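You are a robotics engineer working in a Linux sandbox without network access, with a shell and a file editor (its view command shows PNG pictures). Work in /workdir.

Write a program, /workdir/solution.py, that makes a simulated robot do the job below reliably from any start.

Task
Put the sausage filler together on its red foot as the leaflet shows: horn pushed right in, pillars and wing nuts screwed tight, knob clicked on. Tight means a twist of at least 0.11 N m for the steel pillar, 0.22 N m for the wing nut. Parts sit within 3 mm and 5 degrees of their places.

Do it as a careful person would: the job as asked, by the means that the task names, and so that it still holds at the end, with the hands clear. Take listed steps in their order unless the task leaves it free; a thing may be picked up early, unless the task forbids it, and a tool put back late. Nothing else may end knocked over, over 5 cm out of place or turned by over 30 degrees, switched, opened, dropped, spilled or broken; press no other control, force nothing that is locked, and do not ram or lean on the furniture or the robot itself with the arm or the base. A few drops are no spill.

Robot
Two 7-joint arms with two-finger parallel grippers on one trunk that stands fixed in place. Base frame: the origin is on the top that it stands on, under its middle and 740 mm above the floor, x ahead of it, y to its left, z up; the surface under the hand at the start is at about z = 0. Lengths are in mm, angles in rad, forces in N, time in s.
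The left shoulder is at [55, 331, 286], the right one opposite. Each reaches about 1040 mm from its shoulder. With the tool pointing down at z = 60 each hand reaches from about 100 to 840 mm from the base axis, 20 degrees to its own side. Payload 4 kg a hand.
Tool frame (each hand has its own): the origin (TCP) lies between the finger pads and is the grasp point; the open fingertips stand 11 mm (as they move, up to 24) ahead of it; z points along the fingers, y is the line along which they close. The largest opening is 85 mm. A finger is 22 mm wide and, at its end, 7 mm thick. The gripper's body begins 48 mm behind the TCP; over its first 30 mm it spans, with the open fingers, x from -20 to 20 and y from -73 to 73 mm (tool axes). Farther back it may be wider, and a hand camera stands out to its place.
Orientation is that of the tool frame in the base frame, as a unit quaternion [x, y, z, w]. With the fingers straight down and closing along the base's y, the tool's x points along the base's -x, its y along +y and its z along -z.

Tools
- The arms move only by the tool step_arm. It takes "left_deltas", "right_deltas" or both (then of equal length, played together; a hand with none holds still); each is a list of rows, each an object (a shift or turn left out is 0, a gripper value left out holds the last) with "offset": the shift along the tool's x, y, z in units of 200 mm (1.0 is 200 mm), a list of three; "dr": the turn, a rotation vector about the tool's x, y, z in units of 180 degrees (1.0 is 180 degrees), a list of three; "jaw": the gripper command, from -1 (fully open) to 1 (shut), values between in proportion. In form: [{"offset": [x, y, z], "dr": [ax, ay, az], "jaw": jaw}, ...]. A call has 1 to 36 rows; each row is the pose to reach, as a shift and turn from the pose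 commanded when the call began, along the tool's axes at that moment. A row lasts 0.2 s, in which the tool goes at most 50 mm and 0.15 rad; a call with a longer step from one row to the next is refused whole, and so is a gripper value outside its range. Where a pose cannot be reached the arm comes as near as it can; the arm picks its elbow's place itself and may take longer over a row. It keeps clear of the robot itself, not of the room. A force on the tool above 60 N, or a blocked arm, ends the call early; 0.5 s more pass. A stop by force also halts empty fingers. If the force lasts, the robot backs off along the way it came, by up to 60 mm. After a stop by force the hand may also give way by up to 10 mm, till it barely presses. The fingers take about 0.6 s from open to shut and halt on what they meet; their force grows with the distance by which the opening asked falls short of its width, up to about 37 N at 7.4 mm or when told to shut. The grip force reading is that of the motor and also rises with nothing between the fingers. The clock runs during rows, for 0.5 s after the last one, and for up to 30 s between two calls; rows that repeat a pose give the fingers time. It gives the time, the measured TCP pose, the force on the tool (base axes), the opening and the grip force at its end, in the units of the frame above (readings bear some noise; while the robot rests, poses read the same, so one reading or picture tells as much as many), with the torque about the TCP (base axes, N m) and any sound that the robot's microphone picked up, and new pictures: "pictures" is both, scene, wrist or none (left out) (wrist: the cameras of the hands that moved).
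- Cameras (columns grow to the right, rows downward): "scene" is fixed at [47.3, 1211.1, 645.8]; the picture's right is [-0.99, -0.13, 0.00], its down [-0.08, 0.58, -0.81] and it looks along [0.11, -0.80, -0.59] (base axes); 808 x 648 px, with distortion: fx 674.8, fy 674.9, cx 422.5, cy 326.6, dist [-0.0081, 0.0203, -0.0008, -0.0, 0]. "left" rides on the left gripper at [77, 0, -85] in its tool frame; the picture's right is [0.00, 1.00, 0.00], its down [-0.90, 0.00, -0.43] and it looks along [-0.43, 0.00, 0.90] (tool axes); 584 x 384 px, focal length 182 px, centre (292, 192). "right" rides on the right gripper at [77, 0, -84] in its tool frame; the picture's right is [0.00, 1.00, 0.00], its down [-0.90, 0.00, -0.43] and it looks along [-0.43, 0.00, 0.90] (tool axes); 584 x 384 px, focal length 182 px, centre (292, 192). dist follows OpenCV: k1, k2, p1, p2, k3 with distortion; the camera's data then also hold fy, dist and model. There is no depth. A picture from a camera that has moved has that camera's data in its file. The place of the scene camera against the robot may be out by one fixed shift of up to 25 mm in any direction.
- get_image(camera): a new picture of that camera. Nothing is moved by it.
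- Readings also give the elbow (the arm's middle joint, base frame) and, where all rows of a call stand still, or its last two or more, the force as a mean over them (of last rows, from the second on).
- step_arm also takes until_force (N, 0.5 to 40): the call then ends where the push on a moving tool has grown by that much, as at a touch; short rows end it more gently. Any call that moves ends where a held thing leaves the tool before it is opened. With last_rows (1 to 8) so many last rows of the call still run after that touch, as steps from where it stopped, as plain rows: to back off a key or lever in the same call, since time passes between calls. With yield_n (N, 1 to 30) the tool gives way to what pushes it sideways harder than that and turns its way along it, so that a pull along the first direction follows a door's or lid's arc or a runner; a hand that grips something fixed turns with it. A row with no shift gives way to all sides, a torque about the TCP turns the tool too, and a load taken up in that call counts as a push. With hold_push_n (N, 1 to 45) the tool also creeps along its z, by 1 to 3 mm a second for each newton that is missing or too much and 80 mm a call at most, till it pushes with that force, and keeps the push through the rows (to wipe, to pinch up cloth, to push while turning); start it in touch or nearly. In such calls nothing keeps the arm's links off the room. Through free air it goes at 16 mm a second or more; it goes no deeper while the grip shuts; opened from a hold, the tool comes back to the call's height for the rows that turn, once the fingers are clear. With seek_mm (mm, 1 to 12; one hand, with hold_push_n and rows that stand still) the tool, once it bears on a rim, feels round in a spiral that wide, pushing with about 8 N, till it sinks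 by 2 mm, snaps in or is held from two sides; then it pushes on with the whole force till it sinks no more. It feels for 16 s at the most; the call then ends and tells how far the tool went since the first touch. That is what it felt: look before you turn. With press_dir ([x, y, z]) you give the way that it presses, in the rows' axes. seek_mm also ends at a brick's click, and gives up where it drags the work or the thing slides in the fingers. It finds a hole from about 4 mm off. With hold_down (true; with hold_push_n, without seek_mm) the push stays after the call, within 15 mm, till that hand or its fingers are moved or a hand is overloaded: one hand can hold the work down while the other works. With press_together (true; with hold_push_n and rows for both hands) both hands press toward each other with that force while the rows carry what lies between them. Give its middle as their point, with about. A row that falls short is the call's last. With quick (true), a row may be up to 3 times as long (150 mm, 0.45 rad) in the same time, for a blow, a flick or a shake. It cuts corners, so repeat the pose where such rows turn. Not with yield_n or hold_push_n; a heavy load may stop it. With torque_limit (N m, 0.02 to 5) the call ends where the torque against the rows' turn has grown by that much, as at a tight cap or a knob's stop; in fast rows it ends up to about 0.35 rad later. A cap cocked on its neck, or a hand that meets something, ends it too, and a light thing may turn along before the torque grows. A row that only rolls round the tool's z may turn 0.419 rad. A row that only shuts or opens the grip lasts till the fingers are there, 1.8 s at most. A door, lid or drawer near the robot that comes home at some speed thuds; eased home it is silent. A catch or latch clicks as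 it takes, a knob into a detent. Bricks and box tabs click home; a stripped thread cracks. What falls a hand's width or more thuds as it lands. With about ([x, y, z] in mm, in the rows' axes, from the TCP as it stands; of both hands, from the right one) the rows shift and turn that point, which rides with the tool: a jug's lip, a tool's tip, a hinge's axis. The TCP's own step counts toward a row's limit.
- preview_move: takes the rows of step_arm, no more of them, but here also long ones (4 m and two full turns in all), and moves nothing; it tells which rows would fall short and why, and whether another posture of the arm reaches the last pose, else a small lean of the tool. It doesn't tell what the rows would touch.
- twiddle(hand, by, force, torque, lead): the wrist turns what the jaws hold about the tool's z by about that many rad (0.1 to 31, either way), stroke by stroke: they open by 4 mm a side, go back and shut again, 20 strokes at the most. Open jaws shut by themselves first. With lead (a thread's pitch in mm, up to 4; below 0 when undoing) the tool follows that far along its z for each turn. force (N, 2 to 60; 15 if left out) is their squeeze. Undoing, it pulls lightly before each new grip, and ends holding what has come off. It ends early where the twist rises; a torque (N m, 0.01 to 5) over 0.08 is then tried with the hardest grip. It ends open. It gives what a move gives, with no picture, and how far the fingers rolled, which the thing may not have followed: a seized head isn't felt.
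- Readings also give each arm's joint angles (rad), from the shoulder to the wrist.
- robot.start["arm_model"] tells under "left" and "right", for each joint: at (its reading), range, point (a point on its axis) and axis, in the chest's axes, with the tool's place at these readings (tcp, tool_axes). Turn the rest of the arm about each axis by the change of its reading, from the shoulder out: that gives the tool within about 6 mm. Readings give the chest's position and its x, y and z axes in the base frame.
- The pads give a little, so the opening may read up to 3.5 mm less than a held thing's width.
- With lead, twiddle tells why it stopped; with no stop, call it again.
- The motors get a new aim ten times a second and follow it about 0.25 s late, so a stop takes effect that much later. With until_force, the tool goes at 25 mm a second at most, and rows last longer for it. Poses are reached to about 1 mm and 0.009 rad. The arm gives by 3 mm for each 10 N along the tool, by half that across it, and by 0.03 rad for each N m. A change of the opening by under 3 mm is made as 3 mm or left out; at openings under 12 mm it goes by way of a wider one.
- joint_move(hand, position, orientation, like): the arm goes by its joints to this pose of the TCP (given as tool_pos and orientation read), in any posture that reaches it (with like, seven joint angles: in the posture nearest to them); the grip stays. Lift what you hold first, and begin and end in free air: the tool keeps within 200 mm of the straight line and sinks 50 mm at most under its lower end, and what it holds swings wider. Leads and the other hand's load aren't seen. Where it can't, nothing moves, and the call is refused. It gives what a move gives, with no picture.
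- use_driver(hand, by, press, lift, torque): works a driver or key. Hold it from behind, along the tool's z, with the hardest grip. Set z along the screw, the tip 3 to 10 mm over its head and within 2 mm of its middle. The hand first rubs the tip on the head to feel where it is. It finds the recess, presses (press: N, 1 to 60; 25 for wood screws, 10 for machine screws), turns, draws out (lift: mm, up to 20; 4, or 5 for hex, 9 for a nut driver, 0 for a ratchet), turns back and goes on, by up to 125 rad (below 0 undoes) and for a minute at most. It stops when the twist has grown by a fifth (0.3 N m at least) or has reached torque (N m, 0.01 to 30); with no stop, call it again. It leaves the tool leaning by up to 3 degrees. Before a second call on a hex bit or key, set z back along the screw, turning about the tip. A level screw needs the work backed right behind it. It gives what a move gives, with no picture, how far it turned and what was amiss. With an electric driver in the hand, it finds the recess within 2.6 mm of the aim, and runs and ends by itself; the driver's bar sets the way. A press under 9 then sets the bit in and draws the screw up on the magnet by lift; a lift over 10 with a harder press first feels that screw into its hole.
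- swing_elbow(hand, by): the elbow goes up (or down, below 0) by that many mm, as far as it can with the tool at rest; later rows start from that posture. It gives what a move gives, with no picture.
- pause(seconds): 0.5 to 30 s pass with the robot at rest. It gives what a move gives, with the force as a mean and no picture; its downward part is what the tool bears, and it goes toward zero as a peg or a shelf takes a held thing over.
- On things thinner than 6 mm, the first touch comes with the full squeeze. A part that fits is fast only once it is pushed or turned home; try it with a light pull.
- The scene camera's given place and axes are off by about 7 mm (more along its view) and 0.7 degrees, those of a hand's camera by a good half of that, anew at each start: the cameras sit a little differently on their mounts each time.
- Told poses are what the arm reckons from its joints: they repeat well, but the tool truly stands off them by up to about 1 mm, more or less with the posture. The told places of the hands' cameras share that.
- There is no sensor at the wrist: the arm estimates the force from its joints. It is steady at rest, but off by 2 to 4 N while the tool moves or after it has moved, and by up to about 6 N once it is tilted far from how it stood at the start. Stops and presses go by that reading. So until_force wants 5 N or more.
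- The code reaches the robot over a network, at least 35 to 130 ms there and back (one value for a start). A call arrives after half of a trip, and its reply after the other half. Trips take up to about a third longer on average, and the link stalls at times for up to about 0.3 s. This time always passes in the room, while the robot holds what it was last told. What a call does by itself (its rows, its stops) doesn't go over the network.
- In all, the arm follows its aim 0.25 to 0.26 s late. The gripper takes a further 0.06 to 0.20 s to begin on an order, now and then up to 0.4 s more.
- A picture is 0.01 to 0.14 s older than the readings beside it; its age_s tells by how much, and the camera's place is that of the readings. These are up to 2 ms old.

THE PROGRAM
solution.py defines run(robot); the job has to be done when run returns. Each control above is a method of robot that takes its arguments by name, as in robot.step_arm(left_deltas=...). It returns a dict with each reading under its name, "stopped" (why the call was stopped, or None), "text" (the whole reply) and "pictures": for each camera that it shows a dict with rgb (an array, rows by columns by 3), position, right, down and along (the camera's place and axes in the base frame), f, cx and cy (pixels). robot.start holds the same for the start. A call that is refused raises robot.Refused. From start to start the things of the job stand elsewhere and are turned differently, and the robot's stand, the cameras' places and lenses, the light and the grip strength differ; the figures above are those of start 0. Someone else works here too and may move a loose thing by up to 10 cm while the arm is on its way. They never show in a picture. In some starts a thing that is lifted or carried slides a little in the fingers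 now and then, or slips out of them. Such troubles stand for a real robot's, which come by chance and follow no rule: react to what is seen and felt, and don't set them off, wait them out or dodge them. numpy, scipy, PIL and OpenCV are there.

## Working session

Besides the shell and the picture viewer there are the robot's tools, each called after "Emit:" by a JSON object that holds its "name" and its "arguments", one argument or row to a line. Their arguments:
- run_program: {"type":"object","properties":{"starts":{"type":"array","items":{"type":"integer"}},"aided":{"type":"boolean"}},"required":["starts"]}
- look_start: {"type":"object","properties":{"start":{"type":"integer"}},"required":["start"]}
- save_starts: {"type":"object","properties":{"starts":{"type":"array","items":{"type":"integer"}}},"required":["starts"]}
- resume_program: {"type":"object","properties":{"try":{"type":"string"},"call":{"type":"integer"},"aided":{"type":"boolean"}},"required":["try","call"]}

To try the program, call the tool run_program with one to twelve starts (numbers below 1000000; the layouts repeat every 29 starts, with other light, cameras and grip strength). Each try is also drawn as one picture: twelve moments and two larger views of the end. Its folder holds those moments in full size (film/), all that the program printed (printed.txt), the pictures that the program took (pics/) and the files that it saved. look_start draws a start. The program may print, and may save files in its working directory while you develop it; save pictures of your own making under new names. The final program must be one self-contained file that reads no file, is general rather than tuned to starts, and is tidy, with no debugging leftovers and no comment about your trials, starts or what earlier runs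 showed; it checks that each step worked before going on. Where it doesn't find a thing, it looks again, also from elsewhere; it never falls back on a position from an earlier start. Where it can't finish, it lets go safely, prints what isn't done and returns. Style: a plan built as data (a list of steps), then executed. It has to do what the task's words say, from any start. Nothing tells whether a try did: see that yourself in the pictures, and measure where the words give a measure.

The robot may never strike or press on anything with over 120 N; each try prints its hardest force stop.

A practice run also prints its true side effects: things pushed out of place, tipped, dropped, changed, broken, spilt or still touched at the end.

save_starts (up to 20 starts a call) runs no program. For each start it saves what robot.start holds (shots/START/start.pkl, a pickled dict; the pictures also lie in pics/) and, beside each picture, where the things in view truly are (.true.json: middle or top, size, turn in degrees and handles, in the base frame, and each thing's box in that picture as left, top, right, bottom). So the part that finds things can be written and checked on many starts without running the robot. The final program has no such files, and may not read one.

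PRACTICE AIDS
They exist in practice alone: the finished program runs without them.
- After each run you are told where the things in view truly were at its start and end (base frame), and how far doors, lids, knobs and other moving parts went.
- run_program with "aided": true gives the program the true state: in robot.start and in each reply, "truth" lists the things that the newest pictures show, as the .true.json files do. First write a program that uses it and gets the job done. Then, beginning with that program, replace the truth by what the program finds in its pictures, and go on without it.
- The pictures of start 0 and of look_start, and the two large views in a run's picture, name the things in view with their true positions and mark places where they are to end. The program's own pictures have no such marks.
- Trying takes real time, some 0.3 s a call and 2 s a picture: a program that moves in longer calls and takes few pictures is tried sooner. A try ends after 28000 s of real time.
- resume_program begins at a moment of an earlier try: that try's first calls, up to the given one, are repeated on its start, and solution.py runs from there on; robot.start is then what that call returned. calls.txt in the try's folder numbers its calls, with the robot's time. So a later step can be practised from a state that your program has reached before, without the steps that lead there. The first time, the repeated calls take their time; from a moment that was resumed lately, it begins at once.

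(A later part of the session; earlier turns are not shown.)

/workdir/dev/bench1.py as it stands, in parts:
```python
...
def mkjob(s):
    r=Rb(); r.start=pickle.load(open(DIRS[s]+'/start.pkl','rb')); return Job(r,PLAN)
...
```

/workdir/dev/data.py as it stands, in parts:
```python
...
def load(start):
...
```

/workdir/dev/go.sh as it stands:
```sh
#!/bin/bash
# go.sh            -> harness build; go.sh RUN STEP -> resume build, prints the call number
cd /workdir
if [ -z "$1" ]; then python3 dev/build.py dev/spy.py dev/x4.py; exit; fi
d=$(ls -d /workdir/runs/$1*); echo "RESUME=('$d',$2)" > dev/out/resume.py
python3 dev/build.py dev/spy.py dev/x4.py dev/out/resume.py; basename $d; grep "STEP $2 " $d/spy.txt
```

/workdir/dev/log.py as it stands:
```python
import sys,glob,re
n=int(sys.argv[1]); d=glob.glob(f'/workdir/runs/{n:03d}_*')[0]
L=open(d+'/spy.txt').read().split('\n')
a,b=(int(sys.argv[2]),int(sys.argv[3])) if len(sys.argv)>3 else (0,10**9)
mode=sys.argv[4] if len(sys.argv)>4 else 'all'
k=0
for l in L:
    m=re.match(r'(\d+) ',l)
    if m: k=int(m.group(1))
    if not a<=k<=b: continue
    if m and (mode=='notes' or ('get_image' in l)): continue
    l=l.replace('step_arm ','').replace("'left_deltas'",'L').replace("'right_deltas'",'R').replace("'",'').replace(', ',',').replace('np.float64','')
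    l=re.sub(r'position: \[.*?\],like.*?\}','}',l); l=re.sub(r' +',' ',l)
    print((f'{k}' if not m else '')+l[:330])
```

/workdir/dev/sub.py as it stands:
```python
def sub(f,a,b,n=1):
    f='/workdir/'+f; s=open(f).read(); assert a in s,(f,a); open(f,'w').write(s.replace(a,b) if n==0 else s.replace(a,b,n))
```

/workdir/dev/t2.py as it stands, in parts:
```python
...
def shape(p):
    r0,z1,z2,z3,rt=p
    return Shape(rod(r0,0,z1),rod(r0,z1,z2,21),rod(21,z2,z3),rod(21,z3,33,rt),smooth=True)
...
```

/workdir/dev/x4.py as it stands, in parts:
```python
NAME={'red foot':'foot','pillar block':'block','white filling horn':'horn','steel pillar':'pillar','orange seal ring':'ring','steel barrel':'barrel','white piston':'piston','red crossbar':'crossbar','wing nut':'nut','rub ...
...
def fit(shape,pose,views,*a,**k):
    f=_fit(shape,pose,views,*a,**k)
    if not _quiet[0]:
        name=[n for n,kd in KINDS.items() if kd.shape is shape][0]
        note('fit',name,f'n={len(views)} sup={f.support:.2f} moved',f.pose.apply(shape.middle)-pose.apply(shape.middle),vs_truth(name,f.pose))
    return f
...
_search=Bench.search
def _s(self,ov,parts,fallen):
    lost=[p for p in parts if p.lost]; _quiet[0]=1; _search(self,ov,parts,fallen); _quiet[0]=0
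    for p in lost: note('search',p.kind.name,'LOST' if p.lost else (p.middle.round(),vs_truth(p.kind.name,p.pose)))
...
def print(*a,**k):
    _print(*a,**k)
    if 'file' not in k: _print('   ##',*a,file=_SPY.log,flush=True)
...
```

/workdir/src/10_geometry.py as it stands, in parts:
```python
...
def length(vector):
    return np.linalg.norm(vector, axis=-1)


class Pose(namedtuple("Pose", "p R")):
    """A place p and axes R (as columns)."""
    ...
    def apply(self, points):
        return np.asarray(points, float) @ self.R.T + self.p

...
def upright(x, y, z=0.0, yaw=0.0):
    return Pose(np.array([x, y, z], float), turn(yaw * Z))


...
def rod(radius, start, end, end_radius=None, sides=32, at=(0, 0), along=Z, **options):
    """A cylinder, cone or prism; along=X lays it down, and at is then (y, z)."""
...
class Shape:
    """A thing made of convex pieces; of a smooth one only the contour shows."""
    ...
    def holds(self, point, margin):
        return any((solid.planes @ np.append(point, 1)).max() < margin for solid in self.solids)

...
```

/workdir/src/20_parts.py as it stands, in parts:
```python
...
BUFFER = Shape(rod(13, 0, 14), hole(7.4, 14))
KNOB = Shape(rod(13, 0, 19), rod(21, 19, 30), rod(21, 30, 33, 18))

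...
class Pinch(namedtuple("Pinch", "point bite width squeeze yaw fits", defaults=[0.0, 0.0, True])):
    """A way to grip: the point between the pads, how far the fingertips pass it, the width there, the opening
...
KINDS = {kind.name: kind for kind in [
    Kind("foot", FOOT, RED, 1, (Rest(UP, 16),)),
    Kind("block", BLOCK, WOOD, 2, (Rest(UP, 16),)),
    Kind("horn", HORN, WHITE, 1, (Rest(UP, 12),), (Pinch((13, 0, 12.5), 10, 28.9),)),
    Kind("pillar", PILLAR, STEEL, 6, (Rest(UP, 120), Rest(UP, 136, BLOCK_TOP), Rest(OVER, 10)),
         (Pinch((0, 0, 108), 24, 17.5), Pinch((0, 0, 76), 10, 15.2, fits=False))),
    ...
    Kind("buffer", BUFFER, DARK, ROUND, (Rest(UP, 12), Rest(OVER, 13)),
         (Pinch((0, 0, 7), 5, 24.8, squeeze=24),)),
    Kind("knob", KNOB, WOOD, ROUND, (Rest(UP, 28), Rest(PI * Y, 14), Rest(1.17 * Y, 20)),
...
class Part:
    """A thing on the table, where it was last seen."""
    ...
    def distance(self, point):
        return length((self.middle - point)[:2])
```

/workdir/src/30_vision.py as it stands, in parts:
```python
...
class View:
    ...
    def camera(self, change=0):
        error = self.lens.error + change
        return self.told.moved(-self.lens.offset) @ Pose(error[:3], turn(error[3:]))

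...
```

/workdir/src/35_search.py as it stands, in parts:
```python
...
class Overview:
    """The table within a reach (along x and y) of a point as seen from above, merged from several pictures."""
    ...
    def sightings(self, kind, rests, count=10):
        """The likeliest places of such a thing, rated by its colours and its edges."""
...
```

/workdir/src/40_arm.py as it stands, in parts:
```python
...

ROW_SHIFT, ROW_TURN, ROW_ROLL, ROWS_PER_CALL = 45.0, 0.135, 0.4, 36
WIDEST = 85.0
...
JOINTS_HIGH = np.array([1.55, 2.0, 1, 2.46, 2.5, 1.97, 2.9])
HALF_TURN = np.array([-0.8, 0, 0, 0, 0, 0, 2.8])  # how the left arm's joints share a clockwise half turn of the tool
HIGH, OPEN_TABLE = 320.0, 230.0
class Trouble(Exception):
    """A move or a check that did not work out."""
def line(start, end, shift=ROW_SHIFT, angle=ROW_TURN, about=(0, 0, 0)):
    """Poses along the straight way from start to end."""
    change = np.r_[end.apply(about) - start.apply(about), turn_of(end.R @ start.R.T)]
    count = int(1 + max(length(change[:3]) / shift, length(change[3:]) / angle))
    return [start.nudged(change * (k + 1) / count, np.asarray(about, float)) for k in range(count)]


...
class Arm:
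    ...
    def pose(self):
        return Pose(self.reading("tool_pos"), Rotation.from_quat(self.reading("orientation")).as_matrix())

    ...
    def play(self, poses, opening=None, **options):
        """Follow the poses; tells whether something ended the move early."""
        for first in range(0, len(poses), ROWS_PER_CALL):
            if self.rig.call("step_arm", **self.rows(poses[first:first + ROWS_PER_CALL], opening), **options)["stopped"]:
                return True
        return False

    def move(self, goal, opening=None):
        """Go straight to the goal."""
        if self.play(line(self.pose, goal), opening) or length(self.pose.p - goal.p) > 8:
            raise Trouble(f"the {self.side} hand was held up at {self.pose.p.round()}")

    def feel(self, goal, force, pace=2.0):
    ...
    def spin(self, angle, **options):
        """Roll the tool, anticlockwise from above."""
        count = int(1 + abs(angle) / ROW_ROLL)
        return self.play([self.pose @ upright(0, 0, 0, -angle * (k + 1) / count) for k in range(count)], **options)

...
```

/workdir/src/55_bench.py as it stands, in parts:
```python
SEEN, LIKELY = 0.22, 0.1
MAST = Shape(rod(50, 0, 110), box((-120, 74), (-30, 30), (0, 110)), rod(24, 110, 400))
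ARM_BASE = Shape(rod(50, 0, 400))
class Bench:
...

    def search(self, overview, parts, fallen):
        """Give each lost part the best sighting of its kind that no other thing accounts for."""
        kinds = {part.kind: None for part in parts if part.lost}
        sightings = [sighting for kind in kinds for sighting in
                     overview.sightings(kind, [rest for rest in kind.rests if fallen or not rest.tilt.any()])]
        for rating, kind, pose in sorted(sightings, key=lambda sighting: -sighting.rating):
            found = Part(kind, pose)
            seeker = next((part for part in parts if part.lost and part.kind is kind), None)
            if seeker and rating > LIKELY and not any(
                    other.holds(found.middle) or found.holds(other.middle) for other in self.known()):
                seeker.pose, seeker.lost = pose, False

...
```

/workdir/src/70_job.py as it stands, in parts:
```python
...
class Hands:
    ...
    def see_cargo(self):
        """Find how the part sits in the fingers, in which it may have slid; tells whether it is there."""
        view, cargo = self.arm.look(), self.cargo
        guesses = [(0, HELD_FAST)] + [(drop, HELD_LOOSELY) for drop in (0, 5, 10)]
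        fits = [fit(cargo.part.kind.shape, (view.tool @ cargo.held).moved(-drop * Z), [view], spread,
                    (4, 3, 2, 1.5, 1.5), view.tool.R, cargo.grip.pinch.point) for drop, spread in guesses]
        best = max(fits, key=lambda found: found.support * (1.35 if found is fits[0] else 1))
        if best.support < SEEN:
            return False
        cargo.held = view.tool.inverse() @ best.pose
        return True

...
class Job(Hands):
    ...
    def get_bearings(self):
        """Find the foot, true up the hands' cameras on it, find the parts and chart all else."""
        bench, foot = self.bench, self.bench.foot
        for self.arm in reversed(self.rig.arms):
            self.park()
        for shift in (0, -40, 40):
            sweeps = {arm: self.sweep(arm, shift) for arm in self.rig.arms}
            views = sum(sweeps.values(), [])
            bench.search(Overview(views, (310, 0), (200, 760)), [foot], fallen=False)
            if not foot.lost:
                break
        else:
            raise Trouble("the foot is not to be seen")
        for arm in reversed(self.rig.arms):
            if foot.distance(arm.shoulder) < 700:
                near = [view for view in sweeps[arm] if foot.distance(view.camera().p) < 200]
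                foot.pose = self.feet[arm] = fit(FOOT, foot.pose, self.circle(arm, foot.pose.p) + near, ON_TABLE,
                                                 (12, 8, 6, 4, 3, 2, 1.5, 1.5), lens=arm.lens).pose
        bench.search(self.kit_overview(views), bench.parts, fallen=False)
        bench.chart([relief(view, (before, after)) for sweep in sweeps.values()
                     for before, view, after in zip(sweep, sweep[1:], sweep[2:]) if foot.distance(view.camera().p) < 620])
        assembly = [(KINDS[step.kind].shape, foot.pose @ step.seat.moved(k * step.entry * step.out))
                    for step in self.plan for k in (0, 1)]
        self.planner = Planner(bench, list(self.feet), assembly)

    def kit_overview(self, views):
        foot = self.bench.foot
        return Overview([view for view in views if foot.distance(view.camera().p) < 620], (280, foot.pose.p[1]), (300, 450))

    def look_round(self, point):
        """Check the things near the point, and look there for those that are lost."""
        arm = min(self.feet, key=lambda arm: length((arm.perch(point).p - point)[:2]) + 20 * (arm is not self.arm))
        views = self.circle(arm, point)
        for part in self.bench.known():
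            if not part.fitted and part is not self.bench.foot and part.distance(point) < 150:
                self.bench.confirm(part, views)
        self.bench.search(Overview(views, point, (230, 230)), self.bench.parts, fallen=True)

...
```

View /workdir/dev/out/a.png

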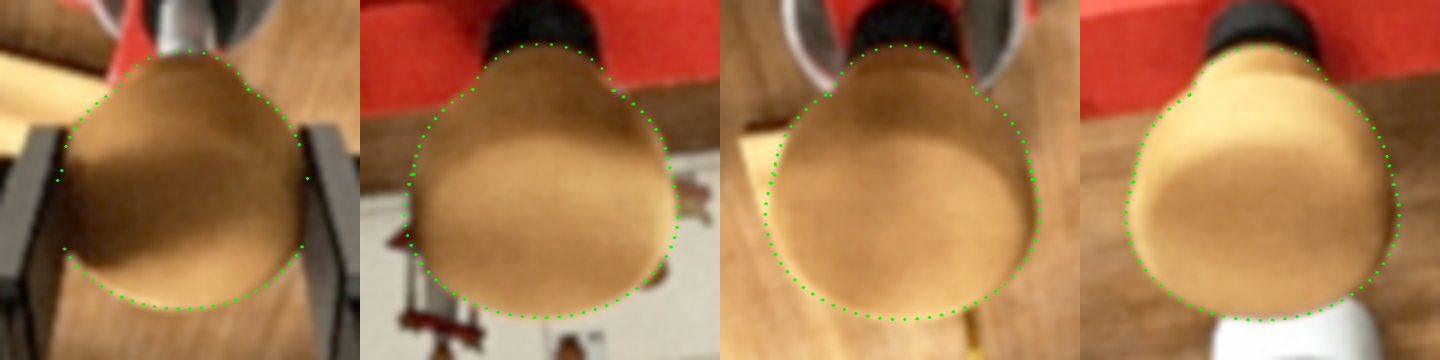

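```bash
cd /workdir/dev && python3 - <<'E'
from sub import sub
sub('src/20_parts.py','KNOB = Shape(rod(13, 0, 19), rod(21, 19, 30), rod(21, 30, 33, 18))','KNOB = Shape(rod(13.8, 0, 20.5), rod(21, 20.5, 30), rod(21, 30, 33, 16), smooth=True)')
sub('src/20_parts.py','Pinch((0, 0, 7), 5, 24.8, squeeze=24)','Pinch((0, 0, 7), 5, 23.5, squeeze=21)')
sub('src/40_arm.py','ROW_SHIFT, ROW_TURN, ROW_ROLL, ROWS_PER_CALL = 45.0, 0.135, 0.4, 36','ROW_SHIFT, ROW_TURN, ROWS_PER_CALL = 45.0, 0.135, 36')
sub('src/40_arm.py','HALF_TURN = np.array([-0.8, 0, 0, 0, 0, 0, 2.8])','HALF_TURN = np.array([-0.55, 0, 0, 0, 0, 0, 2.8])')
sub('src/40_arm.py','count = int(1 + abs(angle) / ROW_ROLL)','count = int(1 + abs(angle) / ROW_TURN)')
sub('src/40_arm.py','''        """Go straight to the goal."""
        if self.play(line(self.pose, goal), opening) or length(self.pose.p - goal.p) > 8:
            raise Trouble(f"the {self.side} hand was held up at {self.pose.p.round()}")
''','''        """Go straight to the goal; a hand that starts under load needs a second go."""
        for _ in range(2):
            if self.play(line(self.pose, goal), opening):
                break
            if length(self.pose.p - goal.p) < 6:
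                return
        raise Trouble(f"the {self.side} hand was held up at {self.pose.p.round()}")
''')
sub('src/55_bench.py','SEEN, LIKELY = 0.22, 0.1\n','SEEN = 0.22\nLIKELY_FROM_AFAR, LIKELY_CLOSE_UP = 0.1, 0.18\n')
sub('src/55_bench.py','def search(self, overview, parts, fallen):','def search(self, overview, parts, fallen=False, likely=LIKELY_FROM_AFAR):')
sub('src/55_bench.py','rating > LIKELY and','rating > likely and')
sub('src/70_job.py',', [foot], fallen=False)',', [foot])')
sub('src/70_job.py','bench.parts, fallen=False)','bench.parts)')
sub('src/70_job.py','self.bench.search(Overview(views, point, (230, 230)), self.bench.parts, fallen=True)','self.bench.search(Overview(views, point, (230, 230)), self.bench.parts, fallen=True, likely=LIKELY_CLOSE_UP)')
sub('src/70_job.py','(1.35 if found','(1.5 if found')
sub('dev/x4.py','def _s(self,ov,parts,fallen):','def _s(self,ov,parts,**k):')
sub('dev/x4.py','_search(self,ov,parts,fallen)','_search(self,ov,parts,**k)')
E
cat bench1.py bench2.py; cd ..; dev/go.sh 039 7; head -3 runs/039_start47/calls.txt; grep -n "^29[345] \|^29[345]:" runs/039_start47/calls.txt | cut -c1-200
```

```text
# offline: find parts + stereo from recorded surveys, cache result
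from det2 import *
class Rb: pass
def mkjob(s):
    r=Rb(); r.start=pickle.load(open(DIRS[s]+'/start.pkl','rb')); return Job(r,PLAN)
if __name__=='__main__':
  for s in STARTS[int(sys.argv[1]):int(sys.argv[2])]:
    t0=time.time(); V,T=load(s); vs=V['left']+V['right']; TA=T; T=[t for t in T if t['name'] in NAME]
    job=mkjob(s); b=job.bench
    b.search(Overview(vs,(310,0),(200,760)),[b.foot],False); t1=time.time()
    for side in V:
        for t in T:
            if NAME[t['name']] in ('crossbar','piston','ring'):
                k=KINDS[NAME[t['name']]]; p=upright(*t['centre'][:2],0,np.radians(t['yaw'])); n=[v for v in V[side] if abs(v.camera().p[1]-p.p[1])<200]
                if len(n)>3: fit(k.shape,p,n,np.array([.3,.3,0,0,0,.01]),(3,3,2,1.5),lens=n[0].lens)
    b.confirm(b.foot,vs); t2=time.time()
    b.search(job.kit_overview(vs),b.parts,False); t3=time.time()
    pts=([relief(v,(a,c)) for sw in V.values() for a,v,c in zip(sw,sw[1:],sw[2:]) if b.foot.distance(v.camera().p)<620]); t4=time.time()
    bad=[]
    for p in b.parts[1:]:
        e=[length((p.middle-t['centre'])*(1,1,p.kind.name!='block')) for t in T if NAME[t['name']]==p.kind.name and not p.lost]
        if p.lost or (e and min(e)>3): bad.append((p.kind.name,None if p.lost else round(float(min(e)),1)))
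    print(s,s%29,'foot',b.foot.pose.p[:2],round(b.foot.pose.yaw,2),'bad',bad,'t',np.diff([t0,t1,t2,t3,t4]).round(),len(pts),flush=True)
    pickle.dump(([(p.kind.name,None if p.lost else tuple(p.pose)) for p in b.parts],pts,TA,ortho(vs,10)),open(f'out/bench{s}.pkl','wb'))
# offline: planner on cached benches
from bench1 import *
def restore(s):
    P,pts,TA,top=pickle.load(open(f'out/bench{s}.pkl','rb')); job=mkjob(s); b=job.bench
    for part,(n,p) in zip(b.parts,P): part.pose,part.lost=Pose(*p),False
    b.chart(pts); return job,TA,top
def mapimg(job,top):
    H=job.bench.room().heights; xs,ys=(-50,700),(-800,1050)
    h=H[int((xs[0]+300)/2):int((xs[1]+300)/2),int((ys[0]+1300)/2):int((ys[1]+1300)/2)][::-1,::-1]
    O=job.bench.others.heights[int((xs[0]+300)/2):int((xs[1]+300)/2),int((ys[0]+1300)/2):int((ys[1]+1300)/2)][::-1,::-1]
    im=top.copy(); col=cv2.applyColorMap(np.clip(O,0,255).astype(np.uint8),cv2.COLORMAP_JET); im[O>0]=(0.3*im+0.7*col)[O>0]
    c=int((1050-job.bench.foot.pose.p[1])/2); c=np.clip(c,290,925-290); return im[:,c-290:c+290]
if __name__=='__main__':
    ims=[mapimg(*restore(int(s))[::2]) for s in sys.argv[1:]]
    cv2.imwrite('out/a.png',np.vstack([np.hstack(ims[k:k+2]) for k in range(0,len(ims),2)]))
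039_start47
   # =========== STEP 7 nut at spy call 101
1 7.8 s joint_move
2 15.6 s joint_move
3 21.3 s joint_move
293:293 771.7 s step_arm
294:294 771.8 s get_image
295:295 773.9 s step_arm
```

```bash
cd /workdir/dev && sed -i 's/\[b.foot\],False)/[b.foot])/; s/b.parts,False)/b.parts)/' bench1.py && cat > t3.py <<'E'
from bench1 import *
for s in STARTS:
    V,T=load(s); vs=V['left']+V['right']; T=[t for t in T if t['name'] in NAME]
    job,=[mkjob(s)]; b=job.bench
    P,pts,TA,top=pickle.load(open(f'out/bench{s}.pkl','rb'))
    for part,(n,p) in zip(b.parts,P): part.pose,part.lost=Pose(*p),False
    for side in V:
        for t in T:
            if NAME[t['name']] in ('crossbar','piston','ring'):
                k=KINDS[NAME[t['name']]]; p=upright(*t['centre'][:2],0,np.radians(t['yaw'])); n=[v for v in V[side] if abs(v.camera().p[1]-p.p[1])<200]
                if len(n)>3: fit(k.shape,p,n,np.array([.3,.3,0,0,0,.01]),(3,3,2,1.5),lens=n[0].lens)
    ov=job.kit_overview(vs); out=[]
    for part in b.parts[1:]:
        if part.kind.name not in sys.argv[1:]: continue
        S=sorted(ov.sightings(part.kind,[r for r in part.kind.rests if not r.tilt.any()]),key=lambda s:-s.rating)
        same=[p for p in b.parts if p.kind is part.kind]
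        good=[x.rating for x in S if part.distance(x.pose.apply(part.kind.shape.middle))<5]
        bad=[(round(x.rating,2),x.pose.p[:2].round()) for x in S if not any(o.holds(Part(x.kind,x.pose).middle) or Part(x.kind,x.pose).holds(o.middle) for o in b.parts)]
        out.append(f'{part.kind.name} {max(good,default=0):.2f} vs {bad[:1]}')
    print(s%29,out,flush=True)
E
(python3 t3.py knob buffer nut > out/t3.txt 2>&1 &)
```

```text
(no output)
```

Emit:
{"name": "resume_program", "arguments": {
  "try": "039_start47",
  "call": 294,
  "aided": true
}}

```text
start 47: the program ran to its end; ended at 1306 s after 273 calls; force stops 0; side effects: none; picture: runs/040_start47/film.png
truly, at the start (base frame, mm): orange seal ring middle [142.0, -193.0, 4.0], turned 25.0 degrees; steel barrel middle [141.0, -91.0, 45.0], turned -75.0 degrees; white piston middle [205.0, -300.0, 66.0], turned 8.0 degrees; red crossbar middle [150.0, 134.0, 7.0], turned -15.0 degrees; rubber buffer middle [285.0, -308.0, 7.0], turned -113.0 degrees; white filling horn middle [335.0, 198.0, 13.0], turned -100.0 degrees; steel pillar middle [333.0, 124.0, 88.0], turned -93.0 degrees; steel pillar middle [393.0, 120.0, 88.0], turned -93.0 degrees; wing nut middle [321.0, 261.0, 11.0], turned -146.0 degrees; wing nut middle [453.0, 200.0, 11.0], turned 79.0 degrees; wooden push knob middle [373.0, -191.0, 17.0], turned -12.0 degrees; green resistor block middle [364.0, -396.0, 11.0], turned -87.0 degrees; sausage filler leaflet middle [581.0, -58.0, 133.0], turned -88.0 degrees; blue link middle [302.0, -397.0, 8.0], turned -87.0 degrees; blue link middle [357.0, -480.0, 8.0], turned -94.0 degrees; blue link middle [240.0, -395.0, 8.0], turned -94.0 degrees
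truly, at the end (base frame, mm): orange seal ring middle [310.0, -30.0, 59.0], turned 7.0 degrees; steel barrel middle [310.0, -30.0, 108.0], turned -151.0 degrees; white piston middle [310.0, -31.0, 141.0], turned -127.0 degrees; red crossbar middle [311.0, -31.0, 161.0], turned -90.0 degrees; rubber buffer middle [311.0, -31.0, 175.0], turned -112.0 degrees; white filling horn middle [220.0, -30.0, 32.0], turned -90.0 degrees; steel pillar middle [310.0, 32.0, 102.0], turned 0.0 degrees; steel pillar middle [310.0, -92.0, 102.0], turned 46.0 degrees; wing nut middle [310.0, 32.0, 178.0], turned -84.0 degrees; wing nut middle [310.0, -92.0, 178.0], turned 81.0 degrees; wooden push knob middle [310.0, -31.0, 210.0], turned -87.0 degrees; biltong box leaflet middle [201.0, 815.0, 133.0], turned 90.0 degrees; white back panel middle [332.0, 425.0, 112.0], turned 90.0 degrees; clear front panel middle [372.0, 425.0, 112.0], turned 90.0 degrees; biltong box frame middle [492.0, 695.0, 112.0], turned 90.0 degrees; notched end panel middle [412.0, 425.0, 112.0], turned 90.0 degrees
horn: done
pillar: done
pillar: done
ring: done
barrel: done
piston: done
crossbar: done
nut: done
nut: done
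buffer: done
knob: done
```

```bash
cd /workdir && cat dev/out/t3.txt; python3 dev/log.py 40 20 34 | cut -c1-200;  python3 dev/log.py 40 100 112 | cut -c1-200; python3 dev/log.py 40 222 280 | cut -c1-220
```

```text
0 ['nut 0.41 vs [(np.float64(0.14), array([359., 878.]))]', 'nut 0.35 vs [(np.float64(0.14), array([359., 878.]))]', 'buffer 0.48 vs [(np.float64(0.15), array([447., 883.]))]', 'knob 0.58 vs [(np.float64(0.11), array([472., 855.]))]']
1 ['nut 0.33 vs [(np.float64(0.14), array([ 389., -103.]))]', 'nut 0.32 vs [(np.float64(0.14), array([ 389., -103.]))]', 'buffer 0.58 vs [(np.float64(0.14), array([ 304., -162.]))]', 'knob 0.56 vs [(np.float64(0.09), array([499., 293.]))]']
2 ['nut 0.41 vs [(np.float64(0.12), array([523.,  -5.]))]', 'nut 0.38 vs [(np.float64(0.12), array([523.,  -5.]))]', 'buffer 0.47 vs [(np.float64(0.15), array([ 522., -115.]))]', 'knob 0.48 vs [(np.float64(0.08), array([50., -2.]))]']
3 ['nut 0.42 vs [(np.float64(0.12), array([359., 745.]))]', 'nut 0.38 vs [(np.float64(0.12), array([359., 745.]))]', 'buffer 0.50 vs [(np.float64(0.13), array([450., 781.]))]', 'knob 0.56 vs [(np.float64(0.06), array([53.,  5.]))]']
4 ['nut 0.40 vs [(np.float64(0.14), array([360., 750.]))]', 'nut 0.35 vs [(np.float64(0.14), array([360., 750.]))]', 'buffer 0.63 vs [(np.float64(0.15), array([451., 780.]))]', 'knob 0.41 vs [(np.float64(0.08), array([54., -0.]))]']
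5 ['nut 0.38 vs [(np.float64(0.1), array([427., 158.]))]', 'nut 0.37 vs [(np.float64(0.1), array([427., 158.]))]', 'buffer 0.38 vs [(np.float64(0.14), array([ 463., -269.]))]', 'knob 0.37 vs [(np.float64(0.07), array([ 130., -552.]))]']
6 ['nut 0.47 vs [(np.float64(0.12), array([522.,  77.]))]', 'nut 0.42 vs [(np.float64(0.12), array([522.,  77.]))]', 'buffer 0.48 vs [(np.float64(0.15), array([559., 143.]))]', 'knob 0.38 vs [(np.float64(0.08), array([53.,  1.]))]']
7 ['nut 0.53 vs [(np.float64(0.12), array([518.,  80.]))]', 'nut 0.46 vs [(np.float64(0.12), array([518.,  80.]))]', 'buffer 0.61 vs [(np.float64(0.13), array([553., 145.]))]', 'knob 0.51 vs [(np.float64(0.08), array([49.,  7.]))]']
8 ['nut 0.41 vs [(np.float64(0.14), array([359., 746.]))]', 'nut 0.38 vs [(np.float64(0.14), array([359., 746.]))]', 'buffer 0.58 vs [(np.float64(0.14), array([451., 784.]))]', 'knob 0.46 vs [(np.float64(0.1), array([54.,  3.]))]']
9 ['nut 0.48 vs [(np.float64(0.13), array([555., 216.]))]', 'nut 0.45 vs [(np.float64(0.13), array([555., 216.]))]', 'buffer 0.61 vs [(np.float64(0.13), array([537., 108.]))]', 'knob 0.62 vs [(np.float64(0.07), array([49.,  3.]))]']
10 ['nut 0.40 vs [(np.float64(0.13), array([356., 747.]))]', 'nut 0.34 vs [(np.float64(0.13), array([356., 747.]))]', 'buffer 0.62 vs [(np.float64(0.16), array([404., 783.]))]', 'knob 0.48 vs [(np.float64(0.08), array([53., -1.]))]']
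11 ['nut 0.42 vs [(np.float64(0.11), array([353., 744.]))]', 'nut 0.33 vs [(np.float64(0.11), array([353., 744.]))]', 'buffer 0.54 vs [(np.float64(0.16), array([404., 782.]))]', 'knob 0.49 vs [(np.float64(0.1), array([472., 754.]))]']
12 ['nut 0.41 vs [(np.float64(0.09), array([542.,  96.]))]', 'nut 0.35 vs [(np.float64(0.09), array([542.,  96.]))]', 'buffer 0.41 vs [(np.float64(0.16), array([572.,  -8.]))]', 'knob 0.52 vs [(np.float64(0.08), array([76., 57.]))]']
13 ['nut 0.51 vs [(np.float64(0.14), array([ 521., -164.]))]', 'nut 0.38 vs [(np.float64(0.14), array([ 521., -164.]))]', 'buffer 0.41 vs [(np.float64(0.14), array([ 560., -104.]))]', 'knob 0.57 vs [(np.float64(0.09), array([54.,  2.]))]']
14 ['nut 0.49 vs [(np.float64(0.12), array([516., -92.]))]', 'nut 0.36 vs [(np.float64(0.12), array([516., -92.]))]', 'buffer 0.46 vs [(np.float64(0.13), array([557., -34.]))]', 'knob 0.60 vs [(np.float64(0.07), array([53.,  2.]))]']
15 ['nut 0.40 vs [(np.float64(0.1), array([ 541., -136.]))]', 'nut 0.34 vs [(np.float64(0.1), array([ 541., -136.]))]', 'buffer 0.46 vs [(np.float64(0.11), array([ 522., -236.]))]', 'knob 0.49 vs [(np.float64(0.08), array([48., -8.]))]']
16 ['nut 0.45 vs [(np.float64(0.12), array([ 516., -135.]))]', 'nut 0.23 vs [(np.float64(0.12), array([ 516., -135.]))]', 'buffer 0.46 vs [(np.float64(0.16), array([555., -79.]))]', 'knob 0.39 vs [(np.float64(0.07), array([50.,  2.]))]']
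17 ['nut 0.46 vs [(np.float64(0.12), array([526., 197.]))]', 'nut 0.45 vs [(np.float64(0.12), array([526., 197.]))]', 'buffer 0.58 vs [(np.float64(0.14), array([513.,  91.]))]', 'knob 0.54 vs [(np.float64(0.07), array([49.,  4.]))]']
18 ['nut 0.45 vs [(np.float64(0.13), array([527.,  -8.]))]', 'nut 0.36 vs [(np.float64(0.13), array([527.,  -8.]))]', 'buffer 0.50 vs [(np.float64(0.17), array([ 550., -117.]))]', 'knob 0.52 vs [(np.float64(0.11), array([ 505., -251.]))]']
19 ['nut 0.34 vs [(np.float64(0.11), array([ 544., -118.]))]', 'nut 0.22 vs [(np.float64(0.11), array([ 544., -118.]))]', 'buffer 0.20 vs [(np.float64(0.12), array([ 532., -219.]))]', 'knob 0.57 vs [(np.float64(0.08), array([549., 135.]))]']
20 ['nut 0.48 vs [(np.float64(0.12), array([521., 309.]))]', 'nut 0.43 vs [(np.float64(0.12), array([521., 309.]))]', 'buffer 0.49 vs [(np.float64(0.12), array([500., 206.]))]', 'knob 0.47 vs [(np.float64(0.08), array([ -10., -112.]))]']
21 ['nut 0.37 vs [(np.float64(0.13), array([480.,  58.]))]', 'nut 0.37 vs [(np.float64(0.13), array([480.,  58.]))]', 'buffer 0.46 vs [(np.float64(0.16), array([524., 117.]))]', 'knob 0.60 vs [(np.float64(0.12), array([ 415., -180.]))]']
22 ['nut 0.45 vs [(np.float64(0.14), array([361., 851.]))]', 'nut 0.37 vs [(np.float64(0.14), array([361., 851.]))]', 'buffer 0.57 vs [(np.float64(0.18), array([453., 887.]))]', 'knob 0.53 vs [(np.float64(0.06), array([553., 840.]))]']
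23 ['nut 0.48 vs [(np.float64(0.12), array([479., -67.]))]', 'nut 0.46 vs [(np.float64(0.12), array([479., -67.]))]', 'buffer 0.60 vs [(np.float64(0.14), array([529., -18.]))]', 'knob 0.39 vs [(np.float64(0.11), array([ 402., -298.]))]']
24 ['nut 0.41 vs [(np.float64(0.13), array([527., 223.]))]', 'nut 0.41 vs [(np.float64(0.13), array([527., 223.]))]', 'buffer 0.61 vs [(np.float64(0.13), array([554., 128.]))]', 'knob 0.64 vs [(np.float64(0.09), array([51.,  2.]))]']
25 ['nut 0.48 vs [(np.float64(0.13), array([520.,  28.]))]', 'nut 0.43 vs [(np.float64(0.13), array([520.,  28.]))]', 'buffer 0.54 vs [(np.float64(0.15), array([521., -81.]))]', 'knob 0.61 vs [(np.float64(0.09), array([49.,  6.]))]']
26 ['nut 0.39 vs [(np.float64(0.1), array([427., 562.]))]', 'nut 0.33 vs [(np.float64(0.1), array([427., 562.]))]', 'buffer 0.58 vs [(np.float64(0.16), array([577., 285.]))]', 'knob 0.63 vs [(np.float64(0.09), array([54.,  0.]))]']
27 ['nut 0.37 vs [(np.float64(0.14), array([ 550., -127.]))]', 'nut 0.22 vs [(np.float64(0.14), array([ 550., -127.]))]', 'buffer 0.57 vs [(np.float64(0.14), array([ 536., -230.]))]', 'knob 0.55 vs [(np.float64(0.08), array([48., -8.]))]']
20 816.9 {L: 8,until_force: 6} p=[309.9,-92.5,209.5] F=[-0.5,-0.1,0.2] T=[-0.06,-0.22,-0.01] w=3.9 g=30.0 q=1.05,0.51,0.03,1.50,-0.01,1.13,-0.24 stopped in row 5 (left hand): the force on the tool cha
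20 # feel True short [-0.55 0.11 9.08] [309.65 -92.21 174.08]
20 # > catch_thread 
21 822.0 {L: 23,hold_push_n: 8} p=[309.7,-92.0,208.8] F=[-0.3,0.1,6.7] T=[0.24,-0.01,-0.03] w=3.9 g=30.4 q=0.58,0.64,-0.76,1.48,0.45,1.21,2.38 
22 823.7 {L: 5,until_force: 18} p=[309.7,-91.7,208.8] F=[0.8,-2.8,-7.6] T=[0.09,-0.08,-0.03] w=3.9 g=30.7 q=0.58,0.63,-0.76,1.48,0.45,1.21,2.38 
22 # feel False short [ 0. 0.3 -7. ] [309.87 -92.06 173.38]
22 # < catch_thread True
22 # > let_go 
23 825.1 {L: 1} p=[309.7,-91.9,209.0] F=[0.6,-1.6,-0.3] T=[0.18,-0.06,0.02] w=16.0 g=0.2 q=0.58,0.63,-0.76,1.48,0.45,1.21,2.38 
24 826.3 {L: 1} p=[309.7,-91.8,208.9] F=[0.5,-1.5,-0.4] T=[0.16,-0.07,0.02] w=47.9 g=0.0 q=0.58,0.63,-0.76,1.48,0.45,1.21,2.38 
25 831.7 {L: 24} p=[310.2,-91.7,211.4] F=[0.6,0.1,-1.5] T=[-0.18,-0.08,-0.04] w=47.9 g=0.0 q=1.02,0.51,-0.01,1.49,-0.00,1.14,-0.39 
26 832.5 {L: 1} p=[310.3,-92.0,207.8] F=[0.0,-0.3,-0.1] T=[-0.05,0.01,-0.04] w=47.9 g=0.1 q=1.03,0.52,-0.01,1.50,0.01,1.13,-0.40 
27 833.7 {L: 1} p=[310.1,-92.5,208.9] F=[-1.1,0.2,1.6] T=[-0.14,-0.13,0.02] w=3.9 g=30.3 q=1.03,0.52,-0.01,1.50,0.01,1.13,-0.40 
28 839.1 {L: 24,torque_limit: 0.45} p=[309.7,-92.1,208.0] F=[1.2,0.5,-0.6] T=[-0.18,0.31,0.02] w=3.9 g=30.7 q=0.58,0.64,-0.77,1.48,0.46,1.21,2.37 
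29 840.3 {L: 1} p=[309.9,-92.3,207.9] F=[1.6,-0.4,-0.3] T=[-0.09,-0.04,0.0] w=48.4 g=0.0 q=0.58,0.64,-0.77,1.48,0.46,1.20,2.37 
30 845.7 {L: 24} p=[310.1,-93.0,207.7] F=[0.4,-0.2,-0.9] T=[-0.21,0.04,0.1] w=48.4 g=0.1 q=1.05,0.52,0.02,1.50,-0.01,1.13,-0.39 
31 846.5 {L: 1} p=[310.2,-91.5,207.7] F=[0.3,-0.7,-1.0] T=[-0.11,-0.07,0.06] w=48.4 g=0.1 q=1.05,0.52,0.02,1.50,-0.01,1.13,-0.39 
32 847.9 {L: 1} p=[310.1,-92.3,209.6] F=[1.2,-1.1,1.6] T=[-0.37,0.1,-0.01] w=3.9 g=30.5 q=1.05,0.51,0.02,1.51,-0.01,1.12,-0.39 
33 853.5 {L: 24,torque_limit: 0.45} p=[309.5,-91.6,208.7] F=[-1.9,-1.9,2.4] T=[0.16,0.02,0.08] w=3.9 g=30.4 q=0.58,0.64,-0.76,1.48,0.45,1.21,2.37 
34 854.8 {L: 1} p=[310.2,-91.3,207.2] F=[-0.1,-0.3,-0.1] T=[0.18,-0.08,0.0] w=47.9 g=0.1 q=0.58,0.63,-0.76,1.49,0.46,1.20,2.37 
100 986.9 {L: 1,torque_limit: 0.45} p=[310.6,-93.1,203.4] F=[0.1,-0.3,2.4] T=[0.02,-0.07,0.0] w=3.9 g=30.5 q=0.99,0.52,-0.07,1.51,0.03,1.11,-0.09 
101 987.7 {L: 1,torque_limit: 0.45} p=[310.5,-93.2,203.4] F=[-0.7,0.0,3.4] T=[-0.14,-0.15,0.05] w=3.9 g=30.5 q=0.98,0.52,-0.09,1.51,0.06,1.11,0.02 
102 988.5 {L: 1,torque_limit: 0.45} p=[310.2,-93.2,203.3] F=[-0.7,-1.7,0.5] T=[0.0,0.02,-0.03] w=3.9 g=30.4 q=0.95,0.52,-0.13,1.51,0.07,1.10,0.13 
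103 989.3 {L: 1,torque_limit: 0.45} p=[310.3,-93.3,203.3] F=[-2.1,-1.3,2.2] T=[-0.07,-0.19,0.09] w=3.9 g=30.4 q=0.93,0.53,-0.16,1.51,0.09,1.11,0.23 
104 990.1 {L: 1,torque_limit: 0.45} p=[310.0,-93.4,203.3] F=[-1.2,-1.5,1.9] T=[-0.19,0.06,0.18] w=3.9 g=30.1 q=0.92,0.53,-0.19,1.51,0.11,1.11,0.33 
105 990.9 {L: 1,torque_limit: 0.45} p=[309.9,-93.4,203.3] F=[0.0,-2.1,2.3] T=[-0.1,0.21,0.47] w=4.5 g=30.6 q=0.90,0.53,-0.22,1.51,0.12,1.11,0.43 
106 991.8 {L: 1,torque_limit: 0.45} p=[309.8,-93.4,203.3] F=[-1.4,-1.4,3.1] T=[-0.29,0.11,0.45] w=4.5 g=30.5 q=0.88,0.53,-0.25,1.50,0.14,1.11,0.53 
107 992.6 {L: 1,torque_limit: 0.45} p=[309.4,-93.8,203.2] F=[-1.5,-2.4,2.9] T=[0.01,0.09,0.6] w=5.6 g=31.3 q=0.86,0.54,-0.28,1.50,0.15,1.11,0.63 
108 993.8 {L: 1} p=[311.0,-93.1,203.0] F=[1.3,-3.1,1.7] T=[0.25,0.04,-0.06] w=15.7 g=0.0 q=0.85,0.54,-0.28,1.50,0.16,1.11,0.65 
108 # > shows_in_place 
109 994.8 {L: 1} p=[310.9,-92.8,233.0] F=[0.3,-0.2,-1.1] T=[-0.09,-0.03,-0.08] w=16.0 g=0.0 q=0.85,0.51,-0.29,1.45,0.15,1.20,0.66 
110 996.2 {L: 1} p=[310.2,-92.8,232.8] F=[0.5,-0.2,-1.0] T=[-0.04,0.01,-0.01] w=85.1 g=0.0 q=0.85,0.51,-0.29,1.45,0.15,1.20,0.66 
111 # fit nut n=1 sup=0.60 moved [-0.16 0.12 0.26] err [-0. -0.19 0.51] yaw 79.4/81.0 tilt 0.9/0 z0 [168.0,189.0]
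111 ## nut: done
111 # =========== STEP 8 nut at spy call 111
111 # > take nut left tilt 0 fits True [320.71 259.88 0. ]->[310.55 31.69 168. ]
112 997.5 {L: 1} p=[310.2,-92.7,238.0] F=[1.5,-0.2,-2.2] T=[-0.06,0.25,-0.05] w=85.1 g=0.1 q=0.85,0.51,-0.29,1.44,0.15,1.22,0.66 
222 1221.2 joint_move {hand: left,} p=[284.9,-305.3,235.4] F=[0.8,0.7,-1.7] T=[-0.14,0.11,-0.07] w=85.1 g=0.0 q=1.21,0.86,-0.04,0.76,0.02,1.38,0.07 
223 # fit buffer n=1 sup=0.59 moved [-0.81 -1.21 0. ] err [-0.37 -0.59 0. ] yaw -75.0/-113.0 tilt 0.0/0 z0 [0.0,14.0]
224 1222.6 {L: 1} p=[284.0,-305.6,235.0] F=[0.6,-0.4,-2.0] T=[0.16,0.02,0.01] w=36.4 g=0.0 q=1.21,0.86,-0.04,0.76,0.03,1.38,0.07 
225 1229.7 {L: 32,until_force: 9} p=[283.4,-305.4,76.2] F=[1.4,0.0,0.8] T=[-0.16,0.14,0.1] w=36.4 g=0.1 q=1.22,0.98,-0.02,1.04,0.02,0.99,0.07 
225 # feel False short [-0.55 0.65 0.23] 
226 1230.5 {L: 1} p=[283.9,-306.5,72.1] F=[0.9,1.4,0.2] T=[-0.16,0.14,0.12] w=36.4 g=0.2 q=1.21,1.00,-0.03,1.02,0.01,1.00,0.07 
227 # fit buffer n=1 sup=0.56 moved [-0.23 0.71 0. ] err [-0.6 0.12 0. ] yaw -75.0/-113.0 tilt 0.0/0 z0 [0.0,14.0]
228 1233.0 {L: 9,until_force: 9} p=[284.1,-305.4,30.3] F=[-0.4,-0.9,-0.8] T=[0.07,-0.11,0.02] w=36.4 g=0.1 q=1.22,1.04,-0.02,1.06,0.02,0.90,0.07 
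228 # feel False short [ 0.38 -0.06 -0.67] 
229 1233.8 {L: 1} p=[283.7,-304.5,27.7] F=[-0.2,-1.3,-0.4] T=[0.02,-0.12,0.08] w=36.4 g=0.2 q=1.22,1.04,-0.03,1.07,0.02,0.90,0.07 
230 1234.8 {L: 1} p=[283.7,-304.5,27.8] F=[-0.3,-1.2,-0.4] T=[0.0,-0.11,0.09] w=23.2 g=8.0 q=1.22,1.04,-0.03,1.07,0.02,0.90,0.07 
230 # > insert 
230 # > bring 
231 1237.4 {L: 6} p=[284.7,-305.5,258.7] F=[0.2,-0.6,0.2] T=[-0.1,0.01,-0.03] w=23.2 g=7.9 q=1.21,0.86,-0.04,0.69,0.02,1.46,0.07 
232 1240.8 joint_move {hand: left,} p=[309.5,-26.7,259.9] F=[-0.2,-1.4,-0.9] T=[0.14,-0.06,-0.01] w=23.2 g=7.7 q=0.87,0.26,-0.06,1.72,-0.04,1.04,0.40 
233 1241.6 {L: 1,until_force: 9} p=[309.4,-27.1,256.8] F=[0.0,-0.5,-1.3] T=[-0.08,-0.11,0.05] w=23.2 g=7.8 q=0.88,0.27,-0.06,1.72,-0.03,1.03,0.39 
233 # feel False short [-0.08 -0.12 -1. ] [310.44 -30.4 229. ]
234 1242.4 {L: 1} p=[309.9,-27.0,254.4] F=[-0.3,-0.1,0.4] T=[-0.07,-0.13,0.13] w=23.2 g=7.8 q=0.87,0.27,-0.06,1.73,-0.04,1.02,0.41 
234 # > see_cargo 
235 # fit buffer n=1 sup=0.33 moved [-0.14 0.58 -0.14] err [-0.5 0.38 -0.58] yaw -75.2/-113.0 tilt 0.5/0 z0 [227.0,241.0]
235 # fit buffer n=1 sup=0.42 moved [-0.76 2.93 -4.61] err [-1.12 2.73 -5.04] yaw -75.2/-113.0 tilt 1.2/0 z0 [227.0,241.0]
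235 # fit buffer n=1 sup=0.43 moved [-0.85 3.3 -0.27] err [-1.2 3.11 -5.7 ] yaw -75.2/-113.0 tilt 1.3/0 z0 [227.0,241.0]
235 # fit buffer n=1 sup=0.28 moved [ -1.31 4.62 -12.53] err [ -1.67 4.42 -22.97] yaw -75.2/-113.0 tilt 4.2/0 z0 [227.0,241.0]
236 1243.3 {L: 1} p=[308.8,-27.5,247.0] F=[-0.4,-1.3,0.0] T=[0.0,-0.08,0.14] w=23.2 g=7.9 q=0.88,0.27,-0.06,1.75,-0.04,0.99,0.40 
237 1244.9 {L: 1} p=[310.2,-27.0,245.1] F=[-0.8,-1.0,-0.3] T=[-0.05,-0.13,0.09] w=23.2 g=7.1 q=0.87,0.28,-0.06,1.75,-0.05,0.98,0.41 
238 1245.7 {L: 1} p=[309.3,-27.9,240.0] F=[-0.2,-1.1,0.0] T=[-0.03,-0.08,0.09] w=23.2 g=7.3 q=0.87,0.28,-0.06,1.76,-0.04,0.97,0.41 
239 1251.1 {L: 24,until_force: 6} p=[309.5,-27.4,195.1] F=[1.2,-0.4,4.7] T=[-0.1,0.12,-0.16] w=25.5 g=17.0 q=0.87,0.34,-0.07,1.85,-0.03,0.82,0.40 
239 # feel False short [-0.07 -0.04 2.19] [310.45 -30.25 167.18]
239 # > let_go 
240 1252.5 {L: 1} p=[309.4,-27.2,195.0] F=[1.7,-0.9,0.4] T=[-0.13,0.06,-0.14] w=36.1 g=0.0 q=0.87,0.34,-0.07,1.85,-0.03,0.82,0.40 
240 # > shows_in_place 
241 1253.5 {L: 1} p=[309.5,-27.5,223.6] F=[-0.3,-0.3,-1.7] T=[-0.12,-0.25,0.04] w=36.1 g=0.0 q=0.87,0.30,-0.07,1.80,-0.03,0.91,0.39 
242 1254.7 {L: 1} p=[309.5,-27.5,223.3] F=[-0.3,-0.3,-1.7] T=[-0.12,-0.25,0.05] w=85.1 g=0.2 q=0.87,0.30,-0.07,1.80,-0.03,0.91,0.39 
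243 # fit buffer n=1 sup=0.59 moved [-0.53 0.44 -1.83] err [-0.17 0.13 -1.83] yaw -75.1/-113.0 tilt 0.6/0 z0 [168.0,182.0]
243 ## buffer: done
243 # =========== STEP 10 knob at spy call 243
243 # > take knob left tilt 0 fits True [ 373.85 -191.59 0. ]->[310.36 -30.31 193. ]
244 1260.6 joint_move {hand: left,} p=[374.2,-191.6,217.5] F=[-0.9,0.3,0.1] T=[-0.13,-0.12,0.06] w=85.1 g=0.1 q=1.03,0.79,0.01,0.95,-0.01,1.40,-1.02 
245 # fit knob n=1 sup=0.71 moved [ 0.06 -0.44 0. ] err [ 0.91 -1.03 -0.5 ] yaw -0.0/-12.0 tilt 0.0/0 z0 [0.0,33.0]
246 1262.1 {L: 1} p=[373.0,-192.2,217.6] F=[0.4,-0.1,-0.6] T=[-0.08,-0.03,-0.05] w=54.3 g=0.1 q=1.04,0.79,0.02,0.95,-0.01,1.40,-1.03 
247 1267.9 {L: 26,until_force: 9} p=[374.2,-192.3,87.7] F=[1.0,-0.8,0.5] T=[0.16,0.04,-0.05] w=54.3 g=0.0 q=1.03,0.91,0.01,1.16,-0.01,1.08,-1.01 
247 # feel False short [ 0.29 -0.27 -0.36] 
248 1268.7 {L: 1} p=[374.2,-191.8,84.4] F=[0.9,-0.3,-0.3] T=[0.08,-0.01,0.04] w=54.3 g=0.1 q=1.03,0.91,0.01,1.16,-0.01,1.07,-1.01 
249 # fit knob n=1 sup=0.69 moved [-0.9 0.09 0. ] err [ 0.01 -0.94 -0.5 ] yaw -0.0/-12.0 tilt 0.0/0 z0 [0.0,33.0]
250 1271.2 {L: 9,until_force: 9} p=[373.1,-191.6,43.3] F=[0.0,-0.5,0.3] T=[0.05,-0.18,0.02] w=54.3 g=0.1 q=1.04,0.97,0.02,1.18,-0.01,0.99,-1.03 
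250 # feel False short [0.09 0.34 0.24] 
251 1272.0 {L: 1} p=[373.4,-191.9,38.5] F=[0.3,-0.3,0.5] T=[0.06,-0.01,0.03] w=54.3 g=0.0 q=1.03,0.97,0.01,1.18,-0.02,0.99,-1.01 
252 1273.7 {L: 1} p=[373.3,-191.9,39.4] F=[0.4,-0.1,-0.1] T=[-0.14,0.05,0.04] w=41.7 g=34.0 q=1.03,0.97,0.01,1.19,-0.02,0.99,-1.01 
252 # > insert 
252 # > bring 
253 1275.7 {L: 6} p=[372.0,-192.2,271.3] F=[1.3,1.0,-1.1] T=[-0.1,-0.01,0.06] w=41.7 g=33.7 q=1.03,0.78,0.02,0.81,-0.02,1.56,-1.02 
254 1280.4 joint_move {hand: left,} p=[310.3,-30.4,272.2] F=[0.8,-1.1,-1.1] T=[0.0,-0.07,0.05] w=41.7 g=33.2 q=0.95,0.34,-0.02,1.55,0.01,1.25,0.34 
255 1281.2 {L: 1,until_force: 9} p=[310.3,-30.4,268.1] F=[1.7,-0.7,-0.1] T=[0.02,0.06,0.06] w=41.7 g=33.5 q=0.94,0.35,-0.02,1.56,0.01,1.24,0.34 
255 # feel False short [-0.13 0.19 -1.3 ] [310.3 -30.1 228.7]
256 1282.0 {L: 1} p=[310.4,-30.5,266.0] F=[2.0,-0.4,0.7] T=[-0.03,0.19,0.08] w=41.7 g=33.1 q=0.94,0.35,-0.02,1.57,0.01,1.23,0.34 
256 # > see_cargo 
257 # fit knob n=1 sup=0.51 moved [-0.03 0.35 0.14] err [-0.49 -0.01 0.41] yaw -75.2/-87.0 tilt 0.9/0 z0 [227.0,260.0]
257 # fit knob n=1 sup=0.51 moved [0.07 0.07 0.5 ] err [-0.39 -0.28 0.77] yaw -75.2/-87.0 tilt 1.1/0 z0 [227.0,260.0]
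257 # fit knob n=1 sup=0.51 moved [0.01 0.19 5.35] err [-0.45 -0.16 0.62] yaw -75.2/-87.0 tilt 1.2/0 z0 [227.0,260.0]
257 # fit knob n=1 sup=0.25 moved [-0.06 0.13 1.56] err [-0.52 -0.22 -8.17] yaw -75.1/-87.0 tilt 6.6/0 z0 [227.0,260.0]
258 1283.0 {L: 1} p=[310.4,-31.1,259.7] F=[0.6,0.5,1.1] T=[-0.28,0.0,0.03] w=41.7 g=33.7 q=0.94,0.35,-0.03,1.58,0.00,1.20,0.35 
259 1283.8 {L: 1} p=[310.1,-30.3,255.2] F=[0.6,0.0,0.0] T=[-0.17,-0.04,0.1] w=41.7 g=33.5 q=0.93,0.34,-0.03,1.61,0.00,1.17,0.35 
260 1284.6 {L: 1} p=[310.4,-30.7,250.8] F=[-0.2,0.8,0.0] T=[-0.37,-0.07,-0.08] w=41.7 g=33.9 q=0.94,0.36,-0.03,1.61,0.01,1.17,0.34 
261 1287.6 {L: 11,until_force: 6} p=[310.7,-30.8,233.6] F=[-0.5,-0.7,2.5] T=[-0.03,-0.07,0.03] w=41.7 g=34.3 q=0.93,0.37,-0.03,1.65,0.00,1.11,0.35 stopped in row 11 (left hand): the force on the tool changed by as much a
261 # feel True short [ 0.33 -0.24 4.33] [310.61 -30.77 194.33]
261 # > let_go 
262 1288.6 {L: 1} p=[310.8,-30.8,233.5] F=[-0.3,-0.8,1.8] T=[-0.04,-0.08,0.03] w=54.0 g=0.1 q=0.93,0.37,-0.03,1.65,0.00,1.11,0.35 
263 1289.4 {L: 1} p=[310.3,-30.5,274.8] F=[1.9,-0.8,-1.2] T=[-0.13,0.26,0.0] w=54.0 g=0.1 q=0.93,0.33,-0.04,1.57,0.00,1.23,0.35 
264 1290.8 {L: 1} p=[310.8,-30.4,274.4] F=[0.9,-0.8,-0.8] T=[0.1,0.07,0.02] w=0.0 g=26.5 q=0.94,0.35,-0.04,1.54,0.02,1.26,0.34 
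265 1292.2 {L: 4,until_force: 9} p=[310.8,-30.6,259.2] F=[0.0,0.4,0.0] T=[-0.17,-0.02,0.17] w=0.0 g=25.8 q=0.94,0.35,-0.04,1.58,0.02,1.20,0.33 
265 # feel False short [ 0.44 -0.29 0.55] 
266 1293.0 {L: 1} p=[309.3,-30.2,254.3] F=[0.3,0.2,0.2] T=[-0.14,0.04,0.19] w=0.0 g=26.2 q=0.93,0.36,-0.04,1.59,0.01,1.19,0.34 
267 1294.8 {L: 6,hold_push_n: 12} p=[309.6,-30.8,251.1] F=[0.0,1.2,10.8] T=[-0.08,0.09,-0.06] w=0.0 g=24.4 q=0.93,0.36,-0.04,1.60,0.01,1.18,0.34 
268 1296.6 {L: 6,hold_push_n: 24} p=[309.5,-30.8,250.0] F=[-1.9,3.8,23.7] T=[0.2,0.14,-0.01] w=0.0 g=24.0 q=0.93,0.36,-0.04,1.61,0.01,1.17,0.34 heard: snap
268 # > shows_in_place 
269 1297.4 {L: 1} p=[309.7,-30.1,267.0] F=[0.2,0.1,-1.9] T=[-0.22,0.07,-0.02] w=0.0 g=26.1 q=0.92,0.34,-0.05,1.57,0.01,1.23,0.34 
270 1298.2 {L: 1} p=[310.0,-31.3,279.5] F=[0.4,-0.1,-1.6] T=[-0.1,0.0,-0.14] w=0.0 g=26.1 q=0.93,0.34,-0.05,1.54,0.02,1.26,0.33 
271 1299.6 {L: 1} p=[309.4,-31.2,280.3] F=[0.7,-0.4,-1.3] T=[-0.06,0.03,-0.17] w=85.1 g=0.0 q=0.93,0.33,-0.05,1.54,0.02,1.26,0.33 
272 # fit knob n=1 sup=0.60 moved [ 0.29 -1.35 0.85] err [ 0.65 -0.66 0.35] yaw -75.2/-87.0 tilt 0.8/0 z0 [193.0,226.0]
272 ## knob: done
273 1305.5 joint_move {hand: left,} p=[309.4,679.9,360.5] F=[2.4,-2.0,-1.6] T=[0.24,0.27,-0.13] w=85.1 g=0.0 q=-0.95,0.28,0.02,1.36,-0.01,1.50,0.01 
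273
```

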